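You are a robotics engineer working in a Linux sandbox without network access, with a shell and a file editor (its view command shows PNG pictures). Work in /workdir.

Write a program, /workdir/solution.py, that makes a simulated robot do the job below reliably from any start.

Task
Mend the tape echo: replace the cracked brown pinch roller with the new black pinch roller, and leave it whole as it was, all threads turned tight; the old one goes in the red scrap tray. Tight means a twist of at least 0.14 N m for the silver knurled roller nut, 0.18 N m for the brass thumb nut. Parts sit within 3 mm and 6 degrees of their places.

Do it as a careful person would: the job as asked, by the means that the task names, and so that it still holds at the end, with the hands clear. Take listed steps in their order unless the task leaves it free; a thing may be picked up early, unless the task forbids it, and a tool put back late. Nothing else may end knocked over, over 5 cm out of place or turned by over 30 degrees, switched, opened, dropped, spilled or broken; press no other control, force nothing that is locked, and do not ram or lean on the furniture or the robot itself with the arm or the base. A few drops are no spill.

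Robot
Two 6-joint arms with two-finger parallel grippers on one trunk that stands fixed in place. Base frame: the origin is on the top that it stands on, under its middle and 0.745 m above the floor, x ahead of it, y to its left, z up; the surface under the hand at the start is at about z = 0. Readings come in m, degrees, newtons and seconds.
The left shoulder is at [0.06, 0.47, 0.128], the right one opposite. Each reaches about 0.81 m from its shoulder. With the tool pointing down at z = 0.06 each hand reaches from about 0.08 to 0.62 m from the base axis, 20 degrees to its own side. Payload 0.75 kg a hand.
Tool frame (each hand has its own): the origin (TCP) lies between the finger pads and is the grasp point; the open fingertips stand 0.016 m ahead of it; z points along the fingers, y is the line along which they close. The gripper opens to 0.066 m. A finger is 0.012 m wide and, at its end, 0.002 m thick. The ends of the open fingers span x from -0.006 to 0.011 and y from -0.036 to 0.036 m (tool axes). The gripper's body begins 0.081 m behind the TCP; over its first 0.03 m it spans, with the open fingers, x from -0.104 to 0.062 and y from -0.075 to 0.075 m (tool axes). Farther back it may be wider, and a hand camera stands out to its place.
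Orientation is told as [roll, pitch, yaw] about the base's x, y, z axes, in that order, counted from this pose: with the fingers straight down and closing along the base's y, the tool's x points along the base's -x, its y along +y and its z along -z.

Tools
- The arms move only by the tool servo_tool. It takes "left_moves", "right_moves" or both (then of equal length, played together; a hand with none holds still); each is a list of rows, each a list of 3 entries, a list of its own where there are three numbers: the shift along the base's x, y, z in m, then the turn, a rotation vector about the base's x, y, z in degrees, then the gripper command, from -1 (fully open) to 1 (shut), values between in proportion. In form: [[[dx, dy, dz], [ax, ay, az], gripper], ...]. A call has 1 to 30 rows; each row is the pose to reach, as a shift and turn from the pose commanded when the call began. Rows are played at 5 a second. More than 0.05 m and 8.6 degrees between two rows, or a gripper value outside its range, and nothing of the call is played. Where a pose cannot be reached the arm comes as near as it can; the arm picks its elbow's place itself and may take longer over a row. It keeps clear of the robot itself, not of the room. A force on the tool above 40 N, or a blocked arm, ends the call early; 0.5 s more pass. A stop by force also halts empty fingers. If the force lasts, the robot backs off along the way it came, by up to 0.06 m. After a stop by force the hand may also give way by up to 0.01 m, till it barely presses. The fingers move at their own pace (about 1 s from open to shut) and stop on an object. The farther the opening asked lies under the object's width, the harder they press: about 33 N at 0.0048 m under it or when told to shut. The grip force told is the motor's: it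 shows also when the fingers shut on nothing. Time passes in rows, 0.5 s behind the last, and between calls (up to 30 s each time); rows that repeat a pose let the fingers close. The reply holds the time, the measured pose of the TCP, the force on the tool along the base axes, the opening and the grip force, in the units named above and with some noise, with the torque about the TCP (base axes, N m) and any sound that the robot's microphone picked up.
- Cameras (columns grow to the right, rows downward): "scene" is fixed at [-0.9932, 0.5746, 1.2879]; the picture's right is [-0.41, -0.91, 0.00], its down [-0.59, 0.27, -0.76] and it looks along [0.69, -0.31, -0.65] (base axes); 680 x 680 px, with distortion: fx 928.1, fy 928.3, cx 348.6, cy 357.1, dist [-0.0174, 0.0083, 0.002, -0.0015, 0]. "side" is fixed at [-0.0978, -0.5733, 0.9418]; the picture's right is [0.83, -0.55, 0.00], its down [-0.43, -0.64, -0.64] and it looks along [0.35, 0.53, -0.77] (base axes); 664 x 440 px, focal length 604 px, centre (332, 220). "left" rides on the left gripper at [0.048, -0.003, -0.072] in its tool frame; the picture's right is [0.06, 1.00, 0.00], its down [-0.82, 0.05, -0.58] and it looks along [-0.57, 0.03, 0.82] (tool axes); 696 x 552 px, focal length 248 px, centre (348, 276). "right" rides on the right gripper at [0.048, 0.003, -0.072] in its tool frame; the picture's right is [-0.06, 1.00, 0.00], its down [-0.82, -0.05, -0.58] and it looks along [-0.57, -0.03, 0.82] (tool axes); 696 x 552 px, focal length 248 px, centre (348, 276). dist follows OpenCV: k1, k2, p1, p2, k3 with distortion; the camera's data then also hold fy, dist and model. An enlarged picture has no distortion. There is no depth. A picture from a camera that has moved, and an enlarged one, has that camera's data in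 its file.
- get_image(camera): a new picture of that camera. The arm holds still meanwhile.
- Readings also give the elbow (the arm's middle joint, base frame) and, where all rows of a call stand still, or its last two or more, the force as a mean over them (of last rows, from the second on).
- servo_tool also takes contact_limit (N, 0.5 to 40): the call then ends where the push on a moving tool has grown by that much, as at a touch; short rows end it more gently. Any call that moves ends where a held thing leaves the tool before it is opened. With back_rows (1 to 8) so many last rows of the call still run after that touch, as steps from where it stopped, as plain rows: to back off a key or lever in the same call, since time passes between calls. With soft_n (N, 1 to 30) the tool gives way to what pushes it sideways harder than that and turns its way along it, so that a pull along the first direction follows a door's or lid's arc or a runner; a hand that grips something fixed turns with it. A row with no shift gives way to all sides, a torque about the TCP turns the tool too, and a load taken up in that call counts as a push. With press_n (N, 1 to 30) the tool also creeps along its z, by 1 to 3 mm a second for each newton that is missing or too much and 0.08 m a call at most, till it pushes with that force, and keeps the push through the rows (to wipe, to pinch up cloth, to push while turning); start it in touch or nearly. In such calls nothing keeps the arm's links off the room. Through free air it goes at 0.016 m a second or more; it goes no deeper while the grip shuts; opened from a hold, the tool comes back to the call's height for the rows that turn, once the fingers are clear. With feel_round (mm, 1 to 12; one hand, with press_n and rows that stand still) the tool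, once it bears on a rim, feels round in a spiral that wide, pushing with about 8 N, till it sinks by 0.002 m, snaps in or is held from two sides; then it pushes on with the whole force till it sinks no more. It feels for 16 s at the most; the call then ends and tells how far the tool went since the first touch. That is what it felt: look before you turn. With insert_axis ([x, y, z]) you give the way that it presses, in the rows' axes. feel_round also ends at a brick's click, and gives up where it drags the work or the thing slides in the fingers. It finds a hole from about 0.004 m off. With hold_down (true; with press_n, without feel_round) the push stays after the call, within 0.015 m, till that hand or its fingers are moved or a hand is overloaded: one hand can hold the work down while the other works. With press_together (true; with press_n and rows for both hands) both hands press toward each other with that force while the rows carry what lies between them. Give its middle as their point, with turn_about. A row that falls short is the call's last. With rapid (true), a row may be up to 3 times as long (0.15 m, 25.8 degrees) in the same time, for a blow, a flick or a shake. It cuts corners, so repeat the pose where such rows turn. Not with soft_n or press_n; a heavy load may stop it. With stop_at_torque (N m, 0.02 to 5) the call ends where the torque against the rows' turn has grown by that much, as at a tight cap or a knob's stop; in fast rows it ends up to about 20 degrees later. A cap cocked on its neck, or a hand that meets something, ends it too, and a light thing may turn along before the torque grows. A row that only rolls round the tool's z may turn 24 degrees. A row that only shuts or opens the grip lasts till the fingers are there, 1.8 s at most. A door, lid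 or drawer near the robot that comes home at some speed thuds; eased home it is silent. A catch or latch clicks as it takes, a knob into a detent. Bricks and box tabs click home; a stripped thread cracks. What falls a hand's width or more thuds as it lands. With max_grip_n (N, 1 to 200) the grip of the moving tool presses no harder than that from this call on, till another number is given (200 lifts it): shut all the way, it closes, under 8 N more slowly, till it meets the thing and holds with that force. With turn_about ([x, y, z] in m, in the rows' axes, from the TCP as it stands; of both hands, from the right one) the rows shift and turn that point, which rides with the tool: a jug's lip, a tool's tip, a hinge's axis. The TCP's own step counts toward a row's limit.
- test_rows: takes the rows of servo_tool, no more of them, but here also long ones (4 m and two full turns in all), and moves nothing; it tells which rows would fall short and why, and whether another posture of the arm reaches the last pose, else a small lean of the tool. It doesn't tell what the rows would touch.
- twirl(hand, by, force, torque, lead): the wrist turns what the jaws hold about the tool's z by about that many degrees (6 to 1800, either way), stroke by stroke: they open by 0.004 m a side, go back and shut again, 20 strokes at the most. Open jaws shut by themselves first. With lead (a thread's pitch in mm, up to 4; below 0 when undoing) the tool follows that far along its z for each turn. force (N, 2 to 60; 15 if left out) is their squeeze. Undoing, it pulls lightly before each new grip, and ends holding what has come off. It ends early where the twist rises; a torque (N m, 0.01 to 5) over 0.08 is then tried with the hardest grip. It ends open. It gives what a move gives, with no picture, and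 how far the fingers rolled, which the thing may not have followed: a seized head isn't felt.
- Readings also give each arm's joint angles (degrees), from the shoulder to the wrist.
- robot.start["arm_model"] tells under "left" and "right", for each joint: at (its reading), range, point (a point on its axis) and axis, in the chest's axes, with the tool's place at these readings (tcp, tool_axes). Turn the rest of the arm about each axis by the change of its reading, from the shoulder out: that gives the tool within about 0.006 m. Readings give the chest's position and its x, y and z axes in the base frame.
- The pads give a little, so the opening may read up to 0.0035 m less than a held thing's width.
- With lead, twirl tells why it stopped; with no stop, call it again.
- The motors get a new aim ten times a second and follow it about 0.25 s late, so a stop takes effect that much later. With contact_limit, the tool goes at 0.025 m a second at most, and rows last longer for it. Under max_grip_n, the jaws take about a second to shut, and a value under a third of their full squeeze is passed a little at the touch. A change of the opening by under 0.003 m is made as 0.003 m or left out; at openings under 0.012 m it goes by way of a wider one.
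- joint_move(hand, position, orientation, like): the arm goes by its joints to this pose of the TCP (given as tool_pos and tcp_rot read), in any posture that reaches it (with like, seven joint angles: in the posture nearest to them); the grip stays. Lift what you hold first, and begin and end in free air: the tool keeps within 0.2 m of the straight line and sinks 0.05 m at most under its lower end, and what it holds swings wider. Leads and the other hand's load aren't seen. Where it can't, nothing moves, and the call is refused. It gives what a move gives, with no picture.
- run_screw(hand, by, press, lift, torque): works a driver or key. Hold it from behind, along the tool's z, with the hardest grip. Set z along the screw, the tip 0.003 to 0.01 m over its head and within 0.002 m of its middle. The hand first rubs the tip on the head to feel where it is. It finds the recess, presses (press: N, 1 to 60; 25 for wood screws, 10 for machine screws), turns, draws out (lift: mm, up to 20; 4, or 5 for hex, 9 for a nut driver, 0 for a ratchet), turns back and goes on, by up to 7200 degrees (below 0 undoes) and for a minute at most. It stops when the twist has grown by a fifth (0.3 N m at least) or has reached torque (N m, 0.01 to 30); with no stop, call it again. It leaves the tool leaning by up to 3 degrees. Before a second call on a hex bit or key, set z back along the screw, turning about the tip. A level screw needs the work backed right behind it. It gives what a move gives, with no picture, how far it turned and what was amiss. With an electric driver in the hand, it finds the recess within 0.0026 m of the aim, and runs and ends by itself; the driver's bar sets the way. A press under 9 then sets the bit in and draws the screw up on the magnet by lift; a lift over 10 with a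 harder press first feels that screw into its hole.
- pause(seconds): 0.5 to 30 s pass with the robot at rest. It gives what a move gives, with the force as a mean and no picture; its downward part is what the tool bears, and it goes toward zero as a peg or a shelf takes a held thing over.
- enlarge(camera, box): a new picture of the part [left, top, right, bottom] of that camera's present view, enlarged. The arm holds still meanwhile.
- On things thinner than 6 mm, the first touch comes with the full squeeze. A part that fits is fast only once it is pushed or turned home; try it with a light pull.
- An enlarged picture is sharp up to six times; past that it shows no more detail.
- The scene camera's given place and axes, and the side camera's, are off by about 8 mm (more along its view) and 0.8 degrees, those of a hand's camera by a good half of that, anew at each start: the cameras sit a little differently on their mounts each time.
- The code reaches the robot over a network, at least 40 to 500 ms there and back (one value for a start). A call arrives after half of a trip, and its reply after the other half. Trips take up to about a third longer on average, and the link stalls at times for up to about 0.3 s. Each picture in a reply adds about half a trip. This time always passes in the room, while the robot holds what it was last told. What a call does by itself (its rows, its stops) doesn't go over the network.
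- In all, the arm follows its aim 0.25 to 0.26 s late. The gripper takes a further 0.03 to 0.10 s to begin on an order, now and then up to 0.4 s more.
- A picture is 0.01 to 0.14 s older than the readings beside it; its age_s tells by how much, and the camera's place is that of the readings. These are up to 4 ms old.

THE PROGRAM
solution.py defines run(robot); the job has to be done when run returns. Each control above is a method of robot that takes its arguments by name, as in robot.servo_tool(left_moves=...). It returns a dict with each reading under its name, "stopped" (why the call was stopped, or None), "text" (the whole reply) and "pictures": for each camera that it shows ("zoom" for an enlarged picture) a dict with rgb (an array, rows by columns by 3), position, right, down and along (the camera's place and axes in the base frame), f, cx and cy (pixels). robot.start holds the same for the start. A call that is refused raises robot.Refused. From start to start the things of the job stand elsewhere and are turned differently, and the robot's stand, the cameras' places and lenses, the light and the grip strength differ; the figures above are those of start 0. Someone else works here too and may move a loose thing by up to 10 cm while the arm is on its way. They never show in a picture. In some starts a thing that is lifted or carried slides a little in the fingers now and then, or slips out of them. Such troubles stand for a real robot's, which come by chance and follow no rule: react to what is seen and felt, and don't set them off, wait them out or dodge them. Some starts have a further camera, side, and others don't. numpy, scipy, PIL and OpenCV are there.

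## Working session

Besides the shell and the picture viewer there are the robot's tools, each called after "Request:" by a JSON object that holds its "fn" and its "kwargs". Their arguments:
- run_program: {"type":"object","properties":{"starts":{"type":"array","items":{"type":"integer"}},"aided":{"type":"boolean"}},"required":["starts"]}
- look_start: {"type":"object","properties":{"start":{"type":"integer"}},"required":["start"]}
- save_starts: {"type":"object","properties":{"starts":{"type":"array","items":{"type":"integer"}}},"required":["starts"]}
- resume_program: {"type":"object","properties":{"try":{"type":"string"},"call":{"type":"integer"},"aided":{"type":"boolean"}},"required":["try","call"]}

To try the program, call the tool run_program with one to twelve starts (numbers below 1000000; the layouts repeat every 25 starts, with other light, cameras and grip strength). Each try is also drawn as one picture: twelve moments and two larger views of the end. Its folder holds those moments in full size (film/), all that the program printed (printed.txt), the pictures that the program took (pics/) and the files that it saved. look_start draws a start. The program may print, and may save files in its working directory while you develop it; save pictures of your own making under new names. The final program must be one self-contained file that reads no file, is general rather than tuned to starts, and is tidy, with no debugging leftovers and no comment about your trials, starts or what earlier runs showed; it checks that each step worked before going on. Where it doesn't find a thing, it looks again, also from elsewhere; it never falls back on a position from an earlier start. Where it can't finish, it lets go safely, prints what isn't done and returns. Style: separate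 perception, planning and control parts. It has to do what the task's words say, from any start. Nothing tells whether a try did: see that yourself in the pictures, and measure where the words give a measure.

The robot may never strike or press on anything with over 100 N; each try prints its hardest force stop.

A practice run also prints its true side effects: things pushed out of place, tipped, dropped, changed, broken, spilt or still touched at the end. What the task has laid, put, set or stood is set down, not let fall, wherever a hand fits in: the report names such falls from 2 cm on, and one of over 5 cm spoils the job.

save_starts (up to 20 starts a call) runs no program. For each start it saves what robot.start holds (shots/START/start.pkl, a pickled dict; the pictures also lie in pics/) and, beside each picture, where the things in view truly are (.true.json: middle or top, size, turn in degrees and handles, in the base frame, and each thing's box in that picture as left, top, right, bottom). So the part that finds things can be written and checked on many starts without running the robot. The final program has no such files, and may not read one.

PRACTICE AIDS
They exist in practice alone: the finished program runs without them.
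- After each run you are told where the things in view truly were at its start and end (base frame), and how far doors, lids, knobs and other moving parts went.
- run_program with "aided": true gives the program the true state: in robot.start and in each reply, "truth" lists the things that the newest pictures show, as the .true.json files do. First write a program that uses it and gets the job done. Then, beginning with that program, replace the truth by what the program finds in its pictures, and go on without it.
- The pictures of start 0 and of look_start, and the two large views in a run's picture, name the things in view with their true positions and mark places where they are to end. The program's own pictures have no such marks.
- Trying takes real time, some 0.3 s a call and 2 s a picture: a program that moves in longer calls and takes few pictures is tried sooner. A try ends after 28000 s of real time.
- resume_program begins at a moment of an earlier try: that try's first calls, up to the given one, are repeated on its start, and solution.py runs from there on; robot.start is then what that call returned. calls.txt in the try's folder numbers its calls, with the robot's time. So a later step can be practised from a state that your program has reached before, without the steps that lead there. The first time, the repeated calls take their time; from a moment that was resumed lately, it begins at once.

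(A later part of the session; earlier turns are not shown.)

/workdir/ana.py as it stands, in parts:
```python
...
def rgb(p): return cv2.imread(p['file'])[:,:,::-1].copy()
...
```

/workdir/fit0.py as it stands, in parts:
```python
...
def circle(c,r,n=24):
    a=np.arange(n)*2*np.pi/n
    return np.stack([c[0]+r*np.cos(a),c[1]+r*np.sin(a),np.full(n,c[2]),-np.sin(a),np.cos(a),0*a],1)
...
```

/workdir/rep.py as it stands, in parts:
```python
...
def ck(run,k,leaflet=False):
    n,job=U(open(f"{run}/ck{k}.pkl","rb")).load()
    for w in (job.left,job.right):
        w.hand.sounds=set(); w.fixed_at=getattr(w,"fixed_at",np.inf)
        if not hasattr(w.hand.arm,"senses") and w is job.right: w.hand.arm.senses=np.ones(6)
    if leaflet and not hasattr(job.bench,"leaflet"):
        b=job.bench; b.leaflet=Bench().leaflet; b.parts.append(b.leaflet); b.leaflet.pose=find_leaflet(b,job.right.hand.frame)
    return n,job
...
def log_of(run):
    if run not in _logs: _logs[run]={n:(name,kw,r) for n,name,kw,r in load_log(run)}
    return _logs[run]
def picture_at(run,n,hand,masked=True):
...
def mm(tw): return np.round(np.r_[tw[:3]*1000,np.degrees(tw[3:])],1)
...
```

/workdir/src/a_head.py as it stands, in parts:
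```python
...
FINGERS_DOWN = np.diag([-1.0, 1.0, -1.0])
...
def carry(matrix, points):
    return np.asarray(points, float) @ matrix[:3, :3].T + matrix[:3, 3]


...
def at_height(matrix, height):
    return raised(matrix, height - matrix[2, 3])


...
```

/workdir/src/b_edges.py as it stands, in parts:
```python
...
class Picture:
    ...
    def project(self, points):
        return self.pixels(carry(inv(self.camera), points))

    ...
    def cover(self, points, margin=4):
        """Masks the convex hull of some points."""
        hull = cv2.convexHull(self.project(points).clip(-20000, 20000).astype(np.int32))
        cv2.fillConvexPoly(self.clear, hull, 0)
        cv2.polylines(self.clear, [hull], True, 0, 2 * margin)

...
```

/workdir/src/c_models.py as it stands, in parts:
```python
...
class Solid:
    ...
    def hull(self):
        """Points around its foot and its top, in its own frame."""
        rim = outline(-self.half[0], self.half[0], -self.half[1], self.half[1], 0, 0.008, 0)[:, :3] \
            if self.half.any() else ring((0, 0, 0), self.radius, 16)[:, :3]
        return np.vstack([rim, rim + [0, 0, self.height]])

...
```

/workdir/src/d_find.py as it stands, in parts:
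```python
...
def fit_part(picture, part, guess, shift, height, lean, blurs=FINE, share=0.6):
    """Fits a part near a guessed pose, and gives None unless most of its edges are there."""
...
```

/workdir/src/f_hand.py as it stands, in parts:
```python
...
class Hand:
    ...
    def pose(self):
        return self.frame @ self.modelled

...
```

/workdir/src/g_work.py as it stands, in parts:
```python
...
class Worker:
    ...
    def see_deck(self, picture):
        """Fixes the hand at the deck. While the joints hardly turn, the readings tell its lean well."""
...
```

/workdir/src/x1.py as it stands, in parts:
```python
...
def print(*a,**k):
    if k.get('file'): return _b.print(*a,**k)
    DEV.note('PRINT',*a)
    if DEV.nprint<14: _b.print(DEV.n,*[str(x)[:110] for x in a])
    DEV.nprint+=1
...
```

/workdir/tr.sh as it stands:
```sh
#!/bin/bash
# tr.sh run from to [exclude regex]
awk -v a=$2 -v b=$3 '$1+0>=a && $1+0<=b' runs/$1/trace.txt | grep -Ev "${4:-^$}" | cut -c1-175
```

```bash
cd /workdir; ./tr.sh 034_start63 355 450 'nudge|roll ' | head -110
```

```text
355 734s  grip r (-43.6 -77.4 138.4 y25 l0.3) F[0, 1, 0] Mz0.00 w35.0 g0
355 734s  CHECKPOINT 9
355 734s  ===== 9 put the old roller in the scrap tray
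355 734s  >reach_for old roller
357 740s   travel 2 (0.0 -24.0 142.0 y90 l0.0) miss 1.3
358 740s   fit_in deck [0.1 -0.4 0.0 -0.1 0.2 0.0] m339 s0.98 d0.2
358 740s   fit_in old roller [-0.2 -0.2 0.1 -0.8 1.0 -0.0] m89 s0.90 d0.4
358 740s   _note old roller (-0.2 -24.2 74.0 y0 l0.0)
363 749s   settle 5 [0.7 0.1 0.1 -0.2 -0.1 -0.3]
364 749s   fit_in deck [-0.1 0.1 0.2 0.0 0.1 0.1] m266 s0.90 d0.1
364 749s   fit_in old roller [-0.1 0.0 -0.0 -0.6 -0.1 -0.0] m93 s0.92 d0.2
364 749s   _note old roller (-0.4 -24.2 74.0 y0 l0.0)
367 755s   advance 3 of 17.6 left -0.3 r (0.8 -23.5 91.7 y90 l0.2) F[0, 0, -1] Mz-0.02 w44.0 g0
369 759s   settle 2 [0.1 -0.4 0.2 -0.1 -0.1 -0.4]
370 760s  grip r (-0.3 -24.1 91.9 y90 l0.1) F[-1, 1, 0] Mz0.02 w29.5 g22
370 760s  >put (-30.0 113.0 70.0 y-0 l0.0)
372 780s   travel 2 (-30.0 113.1 107.9 y90 l0.1) miss 2.0
373 780s   fit_in old roller [-0.0 -0.1 0.0 -0.5 0.3 0.0] m76 s0.92 d0.1
373 780s   see_load held (0.2 0.0 17.9 y-0 l0.0)
373 780s   fit_in deck [-0.3 -0.6 -0.2 -0.0 -0.2 -0.2] m120 s0.91 d0.2
374 782s   settle 1 [0.1 0.6 0.5 0.1 0.1 -0.4]
375 782s   fit_in old roller [-0.0 -0.0 0.0 -0.2 0.8 -0.0] m78 s0.94 d0.1
375 782s   see_load held (0.2 0.0 17.9 y-0 l0.0)
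375 782s   fit_in deck [-0.3 -0.0 0.1 0.1 0.0 -0.0] m106 s0.87 d0.2
375 782s   line_up 5 load (-29.7 112.4 81.4 y91 l0.3)
378 788s   advance 3 of 11.9 left 0.5 r (-31.0 112.4 87.9 y91 l0.1) F[0, 0, 0] Mz0.02 w29.5 g22
378 788s   lower_to 69.5: load (-31.0 112.2 70.0 y91 l0.1)
379 789s   grip r (-31.0 112.5 88.0 y91 l0.1) F[1, 0, 0] Mz0.00 w43.5 g0
381 792s   fit_in deck [0.0 0.3 -0.4 -0.2 -0.2 0.0] m162 s1.00 d0.2
381 792s   fit_in old roller [0.0 -0.1 -0.6 -1.7 -0.1 0.0] m95 s0.96 d0.4
381 792s   _note old roller (-31.0 112.2 70.0 y91 l0.0)
383 798s  travel 2 (93.2 -282.8 299.3 y13 l0.2) miss 1.4
383 798s  >reach_for old roller
384 803s   travel 1 (-31.0 112.2 138.0 y-59 l0.0) miss 3.2
385 803s   fit_in deck [3.6 4.8 0.0 0.6 -0.1 -1.0] m298 s0.88 d0.3
385 803s   fit_in old roller [4.0 -0.1 0.3 -1.3 -0.0 -0.0] m85 s0.92 d0.5
385 803s   _note old roller (-30.9 116.3 70.0 y91 l0.0)
387 807s   settle 2 [-0.1 -1.0 -0.8 0.0 -0.1 -0.1]
388 807s   fit_in deck [-0.1 -0.2 0.3 -0.1 0.0 -0.1] m216 s0.73 d0.2
388 807s   fit_in old roller [0.1 0.0 -0.0 -0.5 -1.2 -0.0] m89 s0.89 d0.3
388 807s   _note old roller (-30.9 116.4 70.0 y91 l0.0)
393 816s   settle 5 [0.3 -0.2 1.4 -0.1 -0.4 -0.1]
397 824s   advance 4 of 15.6 left 3.4 l (-29.1 114.4 91.4 y-59 l0.5) F[0, 0, 0] Mz-0.03 w44.0 g0
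400 828s   settle 3 [-0.1 0.0 -1.1 -0.1 -0.3 -0.1]
401 830s  grip l (-30.4 116.2 91.3 y-59 l0.2) F[0, 0, 0] Mz0.00 w29.7 g22
403 834s  travel 2 (-99.7 248.2 125.5 y-51 l0.0) miss 2.1
404 834s  fit_in old roller [-0.6 -1.0 -0.0 0.3 -0.2 0.0] m78 s0.93 d0.1
404 834s  see_load held (-0.6 0.2 21.3 y-0 l0.0)
404 834s  fit_in scrap tray [-2.7 -1.5 -11.0 0.1 -0.1 1.3] m64 s0.96 d0.5
404 834s  _note scrap tray (-100.3 245.2 -15.5 y51 l0.0)
404 834s  >put (-100.3 245.2 -11.5 y51 l0.0)
405 837s   travel 1 (-100.8 245.6 29.8 y-54 l0.0) miss 0.9
406 837s   fit_in old roller [-0.0 -0.0 -0.0 -0.2 0.2 -0.0] m69 s0.82 d0.1
406 837s   fit_in old roller [0.0 -0.0 -0.1 -0.2 0.1 -0.0] m69 s0.82 d0.3
406 837s   fit_in old roller [0.0 -0.0 -0.1 -0.2 0.1 0.0] m69 s0.82 d0.3
406 837s   see_load held (-0.6 0.2 21.3 y-0 l0.0)
407 839s   settle 1 [-0.4 0.2 -3.1 0.3 0.1 -0.1]
408 839s   fit_in old roller [0.0 -0.0 -0.0 -0.0 0.4 0.0] m66 s0.79 d0.1
408 839s   fit_in old roller [0.1 0.0 -0.1 -0.1 0.3 0.0] m66 s0.79 d0.4
408 839s   fit_in old roller [0.1 0.0 -0.1 -0.1 0.3 -0.0] m66 s0.79 d0.4
408 839s   see_load held (-0.6 0.1 21.3 y-0 l0.0)
408 839s   line_up 4 load (-99.9 244.9 3.6 y-54 l0.3)
410 844s   advance 2 of 23.1 left 22.8 l (-99.1 243.8 24.6 y-54 l1.1) F[-2, 1, 6] Mz0.06 w29.7 g22
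410 844s   lower_to -19.5: load (-98.4 243.0 3.3 y-54 l1.1)
410 844s  PRINT Setback: something is in the way of the old roller
413 848s  travel 2 (-100.3 245.2 114.5 y-51 l0.0) miss 1.1
414 848s  fit_in old roller [0.1 0.0 -0.0 -0.2 1.4 0.0] m77 s0.92 d0.1
414 848s  see_load held (-0.7 0.2 21.3 y-0 l0.0)
414 848s  fit_in scrap tray [-1.7 1.3 -4.3 -0.2 -0.0 -0.2] m60 s0.92 d0.5
414 848s  _note scrap tray (-102.4 244.7 -19.8 y51 l0.0)
414 848s  >put (-102.4 244.7 -15.8 y51 l0.0)
415 851s   travel 1 (-103.0 245.2 25.6 y-54 l0.0) miss 0.4
416 851s   fit_in old roller [-0.1 0.0 0.0 -0.1 1.1 -0.0] m64 s0.76 d0.1
416 851s   fit_in old roller [-0.1 0.0 0.1 -0.1 1.4 0.0] m64 s0.76 d0.4
416 851s   fit_in old roller [-0.1 0.0 0.2 -0.2 1.5 0.0] m64 s0.76 d0.4
416 851s   see_load held (-0.7 0.2 21.3 y-0 l0.0)
421 860s   settle 5 [-1.8 1.9 -7.1 0.8 0.6 -0.0]
422 860s   fit_in old roller [0.1 0.0 -0.0 -0.1 1.1 0.0] m66 s0.79 d0.1
422 860s   fit_in old roller [0.1 -0.0 -0.0 -0.1 1.1 0.0] m66 s0.79 d0.4
422 860s   fit_in old roller [0.1 0.0 0.0 -0.1 1.3 -0.0] m67 s0.80 d0.4
422 860s   see_load held (-0.7 0.2 21.3 y-0 l0.0)
427 869s   settle 5 [-2.1 2.2 -7.1 0.8 0.7 -0.0]
428 869s   fit_in old roller [0.0 0.0 -0.0 -0.2 1.0 0.0] m64 s0.76 d0.1
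428 869s   fit_in old roller [0.1 0.0 -0.0 -0.1 1.0 -0.0] m65 s0.77 d0.4
428 869s   fit_in old roller [0.0 0.0 -0.0 -0.1 1.1 0.0] m66 s0.79 d0.4
428 869s   see_load held (-0.8 0.2 21.3 y-0 l0.0)
433 878s   settle 5 [-2.1 2.3 -7.1 0.8 0.7 0.0]
434 878s   fit_in old roller [-0.0 -0.0 0.0 -0.1 1.0 -0.0] m62 s0.74 d0.1
434 878s   fit_in old roller [-0.0 -0.0 0.1 -0.1 1.2 0.0] m62 s0.74 d0.4
434 878s   fit_in old roller [-0.1 -0.0 0.1 -0.2 1.3 0.0] m63 s0.75 d0.4
434 878s   see_load held (-0.8 0.2 21.3 y-0 l0.0)
439 887s   settle 5 [-2.2 2.3 -7.1 0.8 0.7 0.0]
440 887s   fit_in old roller [0.1 0.0 -0.0 -0.2 1.1 0.0] m65 s0.77 d0.1
440 887s   fit_in old roller [0.0 0.0 0.0 -0.3 1.2 0.0] m64 s0.76 d0.4
440 887s   fit_in old roller [0.0 0.0 0.1 -0.3 1.3 0.0] m65 s0.77 d0.4
440 887s   see_load held (-0.8 0.2 21.3 y-0 l0.0)
440 887s   line_up 26 load (-100.1 242.4 3.3 y-54 l1.1)
442 891s   advance 2 of 27.1 left 26.6 l (-99.7 241.5 24.2 y-54 l1.8) F[-2, 0, 16] Mz-0.01 w29.7 g22
442 891s   lower_to -23.8: load (-98.6 240.5 2.9 y-54 l1.8)
442 891s  PRINT Setback: something is in the way of the old roller
445 896s  travel 2 (-102.4 244.7 110.2 y-52 l0.0) miss 1.4
446 896s  fit_in old roller [0.1 -0.1 0.0 -0.2 1.9 -0.0] m73 s0.87 d0.1
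446 896s  see_load held (-0.9 0.2 21.3 y-0 l0.0)
446 896s  fit_in scrap tray [-0.5 -4.2 0.2 -0.2 -0.0 -0.2] m57 s0.93 d0.5
446 896s  _note scrap tray (-99.5 241.7 -19.5 y50 l0.0)
446 896s  >put (-99.5 241.7 -15.5 y50 l0.0)
447 899s   travel 1 (-100.1 242.3 25.8 y-55 l0.0) miss 0.6
448 899s   fit_in old roller [-0.2 -0.0 0.0 -0.3 -0.0 -0.0] m72 s0.86 d0.1
448 899s   see_load held (-0.7 0.1 21.3 y-0 l0.0)
448 899s   line_up 2 load (-99.5 241.5 3.0 y-55 l0.1)
```

View /workdir/runs/034_start63/film.png

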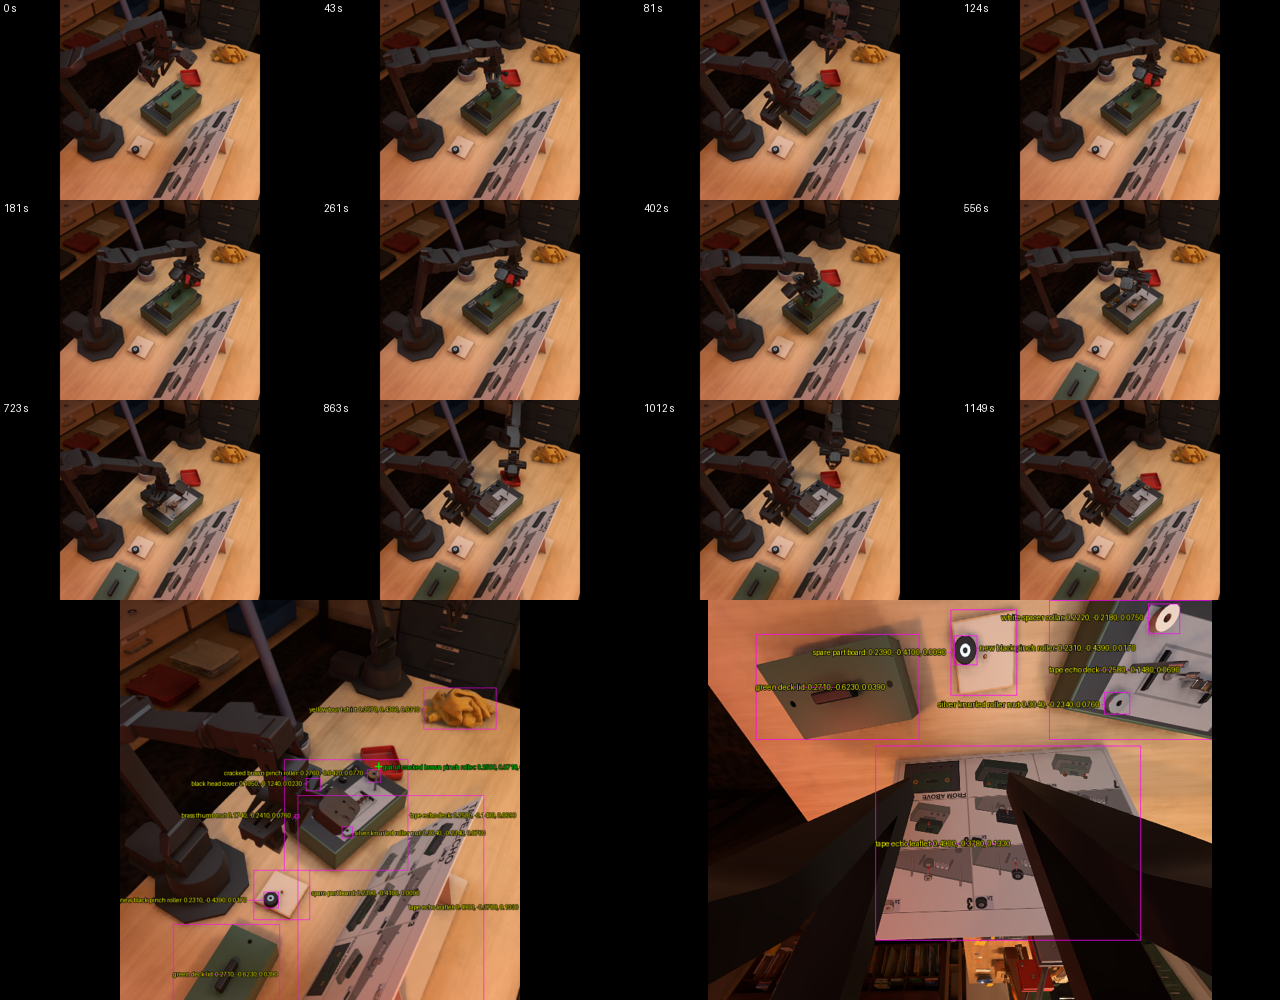

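```bash
cd /workdir && grep "scrap tray" runs/034_start63/trace.txt | head -8; grep -h "_note scrap tray" runs/034_*/trace.txt runs/030_*/trace.txt | awk '{printf "%s ", $8}'; python3 - <<'E'
from rep import *
run='runs/034_start63'; n,job=ck(run,9); h=job.left.hand; b=job.bench; t=b.tray
L=log_of(run)
for k in (385,388):
    p=picture_at(run,k,h); job.left.see_deck(p)
p=picture_at(run,404,h); p.cover(carry(h.pose@pose((0,0,.0213),FINGERS_DOWN),b.old_roller.hull()))
f=fit_part(p,t,t.pose,0.003,0.004,0.05)
im=p.rgb[:,:,::-1].copy(); im=cv2.resize(im,None,fx=1.6,fy=1.6)
for T,c in ((f.place,(0,255,0)),(at_height(t.pose,0),(255,255,0))):
    for q in p.project(carry(T,t.face[:,:3])): cv2.circle(im,tuple(np.round(q*1.6).astype(int)),1,c,-1)
cv2.imwrite('v.png',im); print(mm(f.state),f.share)
E
```

```text
29 63s  ===== 2 find the scrap tray
41 99s  fit_in scrap tray [-1.0 -3.5 -8.5 0.5 1.3 -0.5] m102 s0.78 d0.7
41 99s  _note scrap tray (-99.7 248.2 -4.5 y50 l0.0)
355 734s  ===== 9 put the old roller in the scrap tray
404 834s  fit_in scrap tray [-2.7 -1.5 -11.0 0.1 -0.1 1.3] m64 s0.96 d0.5
404 834s  _note scrap tray (-100.3 245.2 -15.5 y51 l0.0)
414 848s  fit_in scrap tray [-1.7 1.3 -4.3 -0.2 -0.0 -0.2] m60 s0.92 d0.5
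414 848s  _note scrap tray (-102.4 244.7 -19.8 y51 l0.0)
1.2 -1.2 4.5 3.9 -3.5 -2.0 0.1 1.5 -0.5 0.6 -0.8 0.3 5.5 1.6 -4.5 -15.5 -19.8 -19.5 -19.4 -18.7 -19.2 -19.2 -19.1 -19.4 -0.9 1.7 3.3 2.1 -7.6 2.9 -1.0 0.2 -0.2 0.2 1.3 -0.7 5.2 4.4 1.5 1.4 3.0 -0.3 0.1 2.9 -1.8 1.0 1.1 -1.4 -0.9 -1.0 1.7 1.0 4.0 0.6 -3.3 2.0 [ -2.7   0.3 -11.1   0.   -0.1   1.2] 0.9420289855072463
```

View /workdir/v.png

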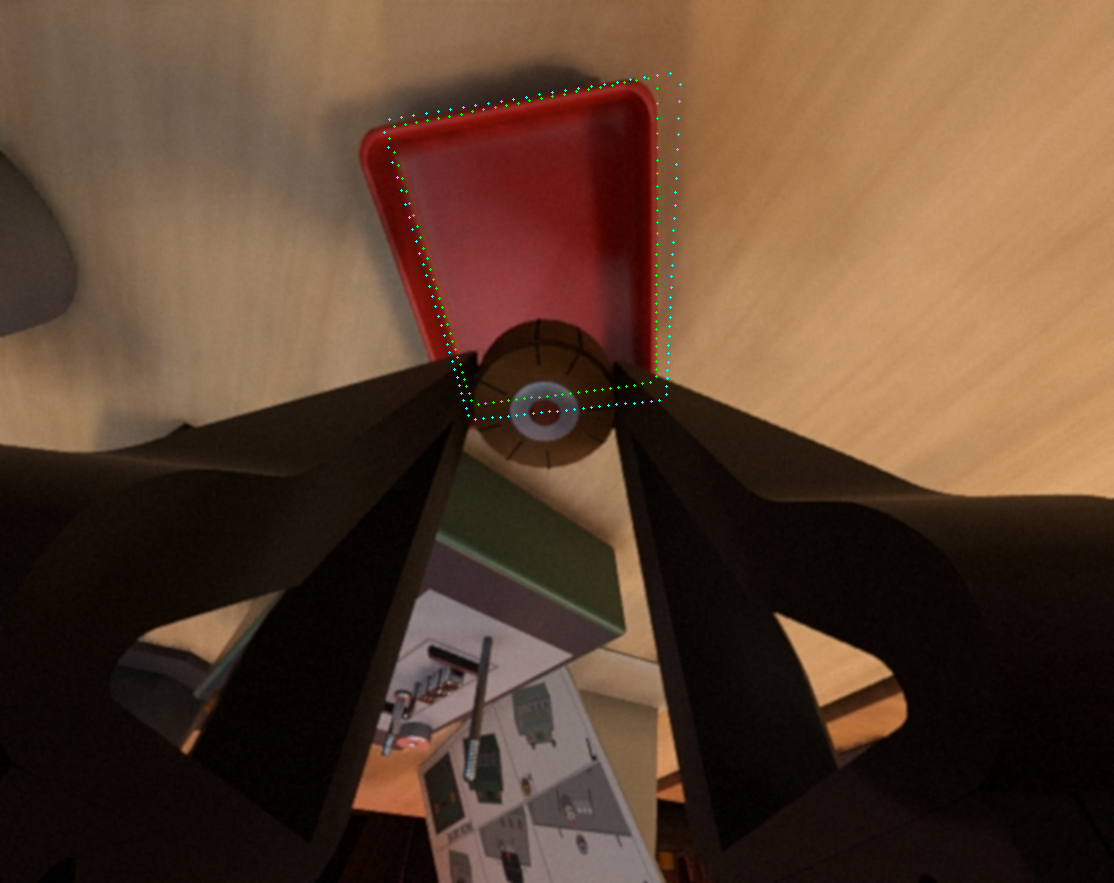

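```bash
cd /workdir && ./tr.sh 034_start63 60 125 'nudge' | head -70
```

```text
60 142s   fit_in left brass thumb nut [0.3 0.6 -0.3 -1.1 1.1 -0.0] m75 s0.91 d0.2
60 142s   _adopt_landmark [0.1 0.3 -0.3]
62 146s   settle 2 [0.0 0.4 -0.0 0.1 -0.2 0.3]
63 147s   grip r (-0.1 75.1 143.8 y-91 l0.3) F[0, -1, -2] Mz-0.01 w26.0 g33
64 151s   roll q6 -164.5 lead -0.5 r (-0.0 75.2 144.8 y-122 l0.4) F[0, 2, 5] Mz-0.01 w25.7 g32
64 151s   stroke 0.914 False
65 155s   roll q6 164.3 lead 0.7 r (-0.0 74.7 145.2 y-91 l0.5) F[0, 1, 0] Mz0.00 w34.8 g0
66 155s   fit_in left brass thumb nut [0.2 -0.3 0.2 -1.1 0.7 -0.0] m77 s0.94 d0.2
66 155s   _adopt_landmark [0.1 -0.5 0.2]
67 157s   settle 1 [0.0 0.6 -0.2 0.3 -0.3 0.5]
68 159s   grip r (0.1 75.4 145.0 y-92 l0.4) F[2, 2, 0] Mz0.03 w26.0 g18
69 162s   roll q6 -164.2 lead -0.8 r (-0.5 75.6 145.9 y-123 l0.4) F[-1, 0, 1] Mz-0.03 w26.0 g18
69 162s   stroke 0.914 False
70 167s   roll q6 164.4 lead 0.6 r (-0.2 75.2 146.3 y-91 l0.5) F[0, -1, -1] Mz0.01 w35.0 g0
71 167s   fit_in left brass thumb nut [0.3 1.0 -0.1 -0.7 1.1 -0.0] m75 s0.91 d0.2
71 167s   _adopt_landmark [0.0 0.8 -0.0]
74 172s   settle 3 [0.3 0.1 -1.0 -0.2 -0.4 0.0]
75 173s   grip r (-0.0 75.7 146.6 y-91 l0.4) F[1, 2, 3] Mz0.00 w26.2 g19
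76 177s   roll q6 -164.1 lead -0.9 r (0.3 75.8 147.3 y-123 l0.2) F[0, -1, 0] Mz-0.02 w26.0 g18
76 177s   stroke 0.912 False
77 181s   roll q6 164.1 lead 0.9 r (-0.8 75.8 148.2 y-91 l0.4) F[-1, -1, -1] Mz-0.01 w35.0 g0
78 181s   fit_in left brass thumb nut [0.1 -0.3 -0.1 -0.9 1.1 0.0] m73 s0.89 d0.2
78 181s   _adopt_landmark [-0.1 -0.5 -0.1]
80 185s   settle 2 [0.1 0.1 -0.3 0.2 -0.2 0.2]
81 186s   grip r (0.1 75.3 147.0 y-91 l0.5) F[1, 3, 4] Mz0.02 w26.7 g18
82 190s   roll q6 -164.0 lead -1.0 r (-0.1 75.8 148.0 y-123 l0.3) F[1, 3, 4] Mz-0.02 w26.0 g20
82 190s   stroke 0.912 False
83 194s   roll q6 164.0 lead 1.0 r (-0.0 76.0 147.5 y-91 l0.3) F[1, 1, 1] Mz-0.01 w35.0 g0
84 194s   fit_in left brass thumb nut [0.2 0.2 0.1 -0.5 1.1 -0.0] m74 s0.90 d0.2
84 194s   _adopt_landmark [-0.0 0.1 0.1]
85 196s   grip r (0.0 75.8 147.5 y-92 l0.3) F[-1, 0, -1] Mz0.03 w26.5 g18
86 200s   roll q6 -164.5 lead -0.4 r (0.4 76.0 148.3 y-122 l0.2) F[1, 2, -3] Mz-0.05 w26.0 g19
86 200s   stroke 0.915 False
87 204s   roll q6 164.2 lead 0.8 r (-0.3 75.8 148.4 y-91 l0.3) F[2, 2, 0] Mz0.00 w35.0 g0
88 204s   fit_in left brass thumb nut [0.1 0.3 0.0 -0.5 1.4 -0.0] m75 s0.91 d0.2
88 204s   _adopt_landmark [-0.2 0.2 0.0]
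89 206s   grip r (0.2 75.4 148.4 y-92 l0.2) F[0, -2, 0] Mz0.04 w26.7 g18
90 210s   roll q6 -164.4 lead -0.6 r (0.6 75.6 149.2 y-122 l0.2) F[0, 2, -1] Mz-0.01 w26.0 g20
90 210s   stroke 0.915 False
91 214s   roll q6 164.1 lead 0.9 r (0.2 74.7 149.4 y-91 l0.4) F[2, 2, 1] Mz0.01 w35.0 g0
92 214s   fit_in left brass thumb nut [0.4 -0.5 -0.3 -0.6 1.4 -0.0] m74 s0.90 d0.2
92 214s   _adopt_landmark [0.1 -0.6 -0.3]
93 216s   settle 1 [-0.2 0.4 -0.3 0.2 -0.2 0.7]
94 218s   grip r (0.2 76.2 149.9 y-92 l0.2) F[1, 1, 0] Mz0.02 w26.5 g18
95 222s   roll q6 -164.2 lead -0.8 r (0.1 76.5 150.8 y-123 l0.2) F[-1, -2, -3] Mz0.03 w26.5 g19
95 222s   stroke 0.914 False
98 226s   comes_away False r (-0.3 76.0 152.3 y-123 l0.2) F[-2, -3, -3] Mz0.01 w26.5 g19
99 230s   roll q6 164.2 lead 0.8 r (-0.1 76.8 153.2 y-91 l0.3) F[0, 1, 1] Mz0.02 w34.5 g0
100 230s   fit_in left brass thumb nut [0.1 0.1 -0.1 -0.9 1.3 0.0] m78 s0.95 d0.2
100 230s   _adopt_landmark [-0.1 -0.0 -0.1]
101 232s   settle 1 [0.2 0.5 0.1 0.7 -0.4 0.8]
102 234s   grip r (0.3 76.3 149.3 y-92 l0.5) F[1, 2, 3] Mz0.03 w26.0 g19
103 236s   <servo_tool> STOP stopped in row 9 (right hand): the held thing left the tool; the commanded pose is now the measured one 
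103 236s  PRINT Setback: stopped in row 9 (right hand): the held thing left the tool; the commanded pose is now the measured one
104 238s  grip r (-11.7 71.3 150.8 y59 l2.8) F[0, 0, 0] Mz-0.04 w14.0 g0
105 240s  >unscrew left brass thumb nut
105 240s   >reach_for left brass thumb nut
108 248s    travel 3 (0.0 76.0 199.4 y-80 l0.0) miss 1.5
109 248s    fit_in deck [4.2 9.0 0.3 -0.0 -0.0 -1.0] m236 s0.99 d0.2
109 248s    fit_in left brass thumb nut [0.1 0.6 0.1 -0.3 0.3 0.0] m72 s0.94 d0.4
109 248s    _note left brass thumb nut (0.1 76.6 131.5 y0 l0.0)
110 251s    settle 1 [-0.0 -0.0 -1.4 -0.6 -0.2 0.2]
111 251s    fit_in deck [0.1 -0.2 0.1 0.0 0.0 0.0] m221 s0.98 d0.2
111 251s    fit_in left brass thumb nut [-0.0 -0.4 -0.5 0.4 0.9 0.0] m76 s0.94 d0.3
111 251s    _note left brass thumb nut (0.1 76.3 131.0 y-0 l0.0)
114 256s    settle 3 [-0.5 0.3 -1.4 0.0 0.1 -0.1]
116 260s    advance 2 of 15.4 left -0.4 r (0.6 77.1 148.6 y-80 l0.1) F[-1, -1, 0] Mz0.02 w40.0 g0
117 261s    settle 1 [-0.4 -0.4 0.6 0.0 -0.0 -0.1]
118 263s   grip r (0.2 75.9 148.6 y-80 l0.3) F[-2, -2, 0] Mz-0.01 w27.0 g18
119 267s   roll q6 -164.4 lead -0.6 r (0.1 76.3 148.8 y-121 l0.1) F[1, 2, 2] Mz0.01 w27.0 g18
```

```bash
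cd /workdir && ./tr.sh 034_start68 575 680 'nudge|grip' | head -120
```

```text
578 1136s   settle 5 [-0.8 -1.3 -1.8 -0.5 0.6 0.0]
579 1136s   fit_in lid [-0.5 -0.1 -0.0 -0.5 -0.1 -0.0] m120 s0.96 d0.2
579 1136s   _note lid (182.2 0.1 -1.3 y-0 l0.0)
584 1145s   settle 5 [0.8 -0.5 -0.0 -0.3 -0.1 -0.1]
587 1150s   advance 3 of 24.8 left -3.2 r (184.6 -1.1 70.1 y-0 l14.6) F[0, 0, -1] Mz0.04 w66.0 g1
590 1155s   settle 3 [0.0 0.2 -0.5 -0.2 0.2 -0.1]
591 1157s  >slip_on 
593 1164s   travel 2 (4.6 -0.2 172.8 y0 l13.8) miss 2.5
594 1164s   fit_in lid [0.2 0.0 0.1 -0.5 0.1 -0.2] m100 s0.93 d0.3
594 1164s   see_load held (-13.4 -0.7 73.6 y0 l13.7)
594 1164s   fit_in deck [0.6 -0.4 0.7 -0.3 -0.1 -0.1] m42 s1.00 d2.1
599 1173s   settle 5 [0.1 0.0 0.2 -0.1 -0.0 -0.1]
600 1173s   fit_in lid [0.0 0.0 0.0 -0.0 0.0 0.0] m93 s0.87 d0.3
600 1173s   see_load held (-13.4 -0.7 73.6 y0 l13.7)
600 1173s   fit_in deck [1.9 -0.1 0.1 0.0 -0.1 0.0] m17 s1.00 d1.3
600 1173s   fit_in deck [2.0 0.8 0.1 -0.2 -0.1 0.0] m18 s1.00 d6.5
600 1173s   line_up 9 load (-0.0 0.0 89.8 y0 l0.1)
600 1173s  PRINT Setback: the tape echo is not where it was
601 1176s  >put (181.1 -0.8 0.0 y-0 l0.0)
604 1184s   travel 3 (185.5 -1.2 94.7 y0 l13.7) miss 0.7
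605 1184s   fit_in lid [-0.2 -0.2 0.1 0.1 -0.1 0.1] m102 s0.95 d0.3
605 1184s   see_load held (-13.3 -0.7 73.6 y0 l13.8)
606 1186s   settle 1 [0.6 -0.2 0.8 -0.0 0.1 0.2]
607 1186s   fit_in lid [-0.0 -0.0 0.0 0.0 -0.0 -0.0] m102 s0.95 d0.3
607 1186s   see_load held (-13.3 -0.8 73.5 y0 l13.9)
607 1186s   line_up 6 load (180.6 -0.6 11.2 y-0 l0.1)
612 1196s   advance 5 of 19.2 left 6.3 r (185.7 -0.2 72.9 y-0 l13.3) F[1, 1, 4] Mz-0.10 w55.5 g33
612 1196s   lower_to -8.0: load (181.8 0.0 -1.7 y-1 l0.6)
615 1199s   fit_in lid [0.4 0.2 0.3 -0.3 0.4 0.2] m125 s0.97 d0.2
615 1199s   _note lid (181.6 0.2 -1.5 y-0 l0.0)
617 1203s  fit_in deck [3.0 3.4 -0.7 -0.0 0.0 0.2] m372 s0.99 d0.2
617 1203s  fit_in deck [-1.7 -34.3 -0.7 -0.0 0.0 0.2] m372 s0.99 d0.2
617 1203s  fit_in deck [2.5 30.2 -0.7 -0.0 0.0 0.2] m372 s0.99 d0.2
617 1203s  fit_in deck [0.9 -3.8 -6.4 -1.0 2.2 0.6] m198 s0.48 d0.4
617 1203s  fit_in deck [0.1 1.8 -10.6 -4.0 2.1 1.0] m181 s0.44 d0.5
617 1203s  fit_in deck [-1.4 -22.7 -0.9 0.0 0.0 0.3] m253 s0.68 d0.3
617 1203s  >reach_for lid
618 1214s   travel 1 (198.5 0.1 121.1 y-0 l14.0) miss 1.0
619 1214s   fit_in lid [0.2 -2.2 0.7 -0.1 -0.2 -0.2] m128 s0.99 d0.2
619 1214s   _note lid (181.8 -2.0 -0.8 y-1 l0.0)
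620 1216s   settle 1 [0.4 0.6 1.8 -0.1 -0.2 -0.3]
621 1216s   fit_in lid [-0.5 0.1 -0.3 -0.1 -0.1 -0.1] m120 s0.95 d0.2
621 1216s   _note lid (181.3 -1.8 -1.0 y-1 l0.0)
622 1218s   settle 1 [0.0 -0.6 -0.1 -0.1 -0.3 0.1]
626 1226s   advance 4 of 25.1 left -0.1 r (186.0 -0.5 72.9 y-1 l14.5) F[0, 0, -1] Mz-0.01 w66.0 g0
629 1231s   settle 3 [0.8 -0.0 0.3 0.1 -0.6 -0.2]
630 1233s  >slip_on 
632 1240s   travel 2 (4.1 0.1 172.0 y0 l14.5) miss 1.8
633 1240s   fit_in lid [0.2 0.4 0.2 -0.3 0.2 -0.1] m97 s0.93 d0.3
633 1240s   see_load held (-14.5 0.1 72.5 y0 l14.3)
633 1240s   fit_in deck [-0.2 -0.3 0.6 -0.2 0.1 -0.1] m25 s1.00 d2.1
633 1240s   fit_in deck [-0.5 -0.8 0.9 -0.1 -0.1 -0.1] m25 s1.00 d7.0
635 1244s   settle 2 [0.1 0.1 -0.0 0.0 0.2 -0.2]
636 1244s   fit_in lid [-0.0 -0.0 0.1 0.0 -0.1 -0.0] m94 s0.90 d0.3
636 1244s   see_load held (-14.5 0.1 72.4 y0 l14.3)
636 1244s   fit_in deck [1.5 -0.4 1.1 -0.2 -0.1 0.0] m19 s0.95 d2.1
636 1244s   fit_in deck [1.6 -0.6 1.1 -0.2 -0.2 -0.0] m21 s0.95 d6.3
636 1244s   line_up 6 load (0.2 -0.1 90.1 y0 l0.3)
636 1244s  PRINT Setback: the tape echo is not where it was
637 1247s  >put (180.2 -1.1 0.0 y-0 l0.0)
640 1254s   travel 3 (184.1 -1.3 93.7 y0 l14.3) miss 1.2
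641 1254s   fit_in lid [-0.2 -0.1 0.1 0.1 -0.2 0.1] m101 s0.96 d0.2
641 1254s   see_load held (-14.4 0.0 72.3 y0 l14.5)
642 1257s   settle 1 [-0.7 -0.9 -0.8 -0.2 0.3 0.1]
643 1257s   fit_in lid [0.0 -0.0 0.0 0.0 -0.0 -0.0] m101 s0.96 d0.2
643 1257s   see_load held (-14.4 0.0 72.3 y0 l14.5)
643 1257s   line_up 6 load (181.2 -0.0 12.9 y-0 l0.4)
649 1268s   advance 6 of 20.9 left 6.9 r (183.4 -0.1 72.4 y0 l14.3) F[-1, -1, 4] Mz-0.10 w55.5 g33
649 1268s   lower_to -8.0: load (179.5 0.3 -1.1 y-0 l0.3)
652 1271s   fit_in lid [0.4 0.3 0.3 -0.3 -0.0 0.2] m128 s0.99 d0.2
652 1271s   _note lid (179.7 0.4 -0.8 y0 l0.0)
654 1276s  fit_in deck [-1.8 -7.2 -0.9 0.1 -0.1 -0.0] m374 s0.99 d0.2
654 1276s  fit_in deck [-1.4 -34.1 -1.0 0.1 -0.1 -0.0] m374 s0.99 d0.2
654 1276s  fit_in deck [-2.2 19.6 -0.9 0.1 -0.1 -0.0] m374 s0.99 d0.2
654 1276s  fit_in deck [-0.6 -7.8 -12.6 -0.1 3.1 0.0] m193 s0.47 d0.4
654 1276s  fit_in deck [-0.2 -4.4 -12.8 -0.3 3.1 0.0] m188 s0.48 d0.7
654 1276s  fit_in deck [-2.7 10.0 -1.0 -1.3 -0.1 -0.3] m235 s0.65 d0.4
654 1276s  >reach_for lid
655 1286s   travel 1 (196.7 0.4 121.7 y0 l14.0) miss 2.7
656 1286s   fit_in lid [-0.4 -0.3 -0.1 -0.2 -0.1 0.1] m129 s1.00 d0.2
656 1286s   _note lid (179.3 0.1 -0.9 y0 l0.0)
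659 1292s   settle 3 [0.3 -0.1 2.0 0.4 -0.0 -0.0]
660 1292s   fit_in lid [-0.4 0.1 -0.0 -0.2 0.0 -0.1] m121 s0.97 d0.2
660 1292s   _note lid (178.9 0.2 -0.9 y0 l0.0)
663 1298s   advance 3 of 24.2 left -2.9 r (182.5 0.5 70.4 y0 l14.3) F[-4, -4, -1] Mz-0.01 w66.0 g0
666 1303s   settle 3 [-0.5 0.0 -1.5 0.7 0.5 0.0]
667 1305s  >slip_on 
669 1312s   travel 2 (5.4 0.2 173.7 y-0 l13.5) miss 0.9
670 1312s   fit_in lid [0.2 0.3 0.1 -0.2 0.2 -0.3] m100 s0.93 d0.3
670 1312s   see_load held (-12.3 0.6 74.8 y0 l13.2)
670 1312s   fit_in deck [-0.3 -0.5 0.8 -0.2 0.1 -0.0] m17 s1.00 d2.1
670 1312s   fit_in deck [-0.9 -1.2 1.3 -0.1 -0.1 -0.1] m17 s1.00 d7.6
675 1321s   settle 5 [0.0 0.4 0.1 0.1 0.1 0.1]
676 1321s   fit_in lid [-0.0 0.0 0.0 0.0 -0.0 0.0] m96 s0.89 d0.3
676 1321s   see_load held (-12.3 0.6 74.7 y0 l13.2)
676 1321s   fit_in deck [0.0 0.0 0.0 0.0 0.0 0.0] m0 s0.00 d3.5
676 1321s   fit_in deck [0.0 0.0 0.0 0.0 0.0 0.0] m0 s0.00 d17.3
676 1321s   line_up 9 load (0.1 -0.4 89.9 y-0 l0.2)
676 1321s  PRINT Setback: the tape echo is not where it was
677 1324s  >put (180.0 -1.4 0.0 y-0 l0.0)
680 1331s   travel 3 (185.1 -1.5 95.6 y0 l13.2) miss 1.0
```

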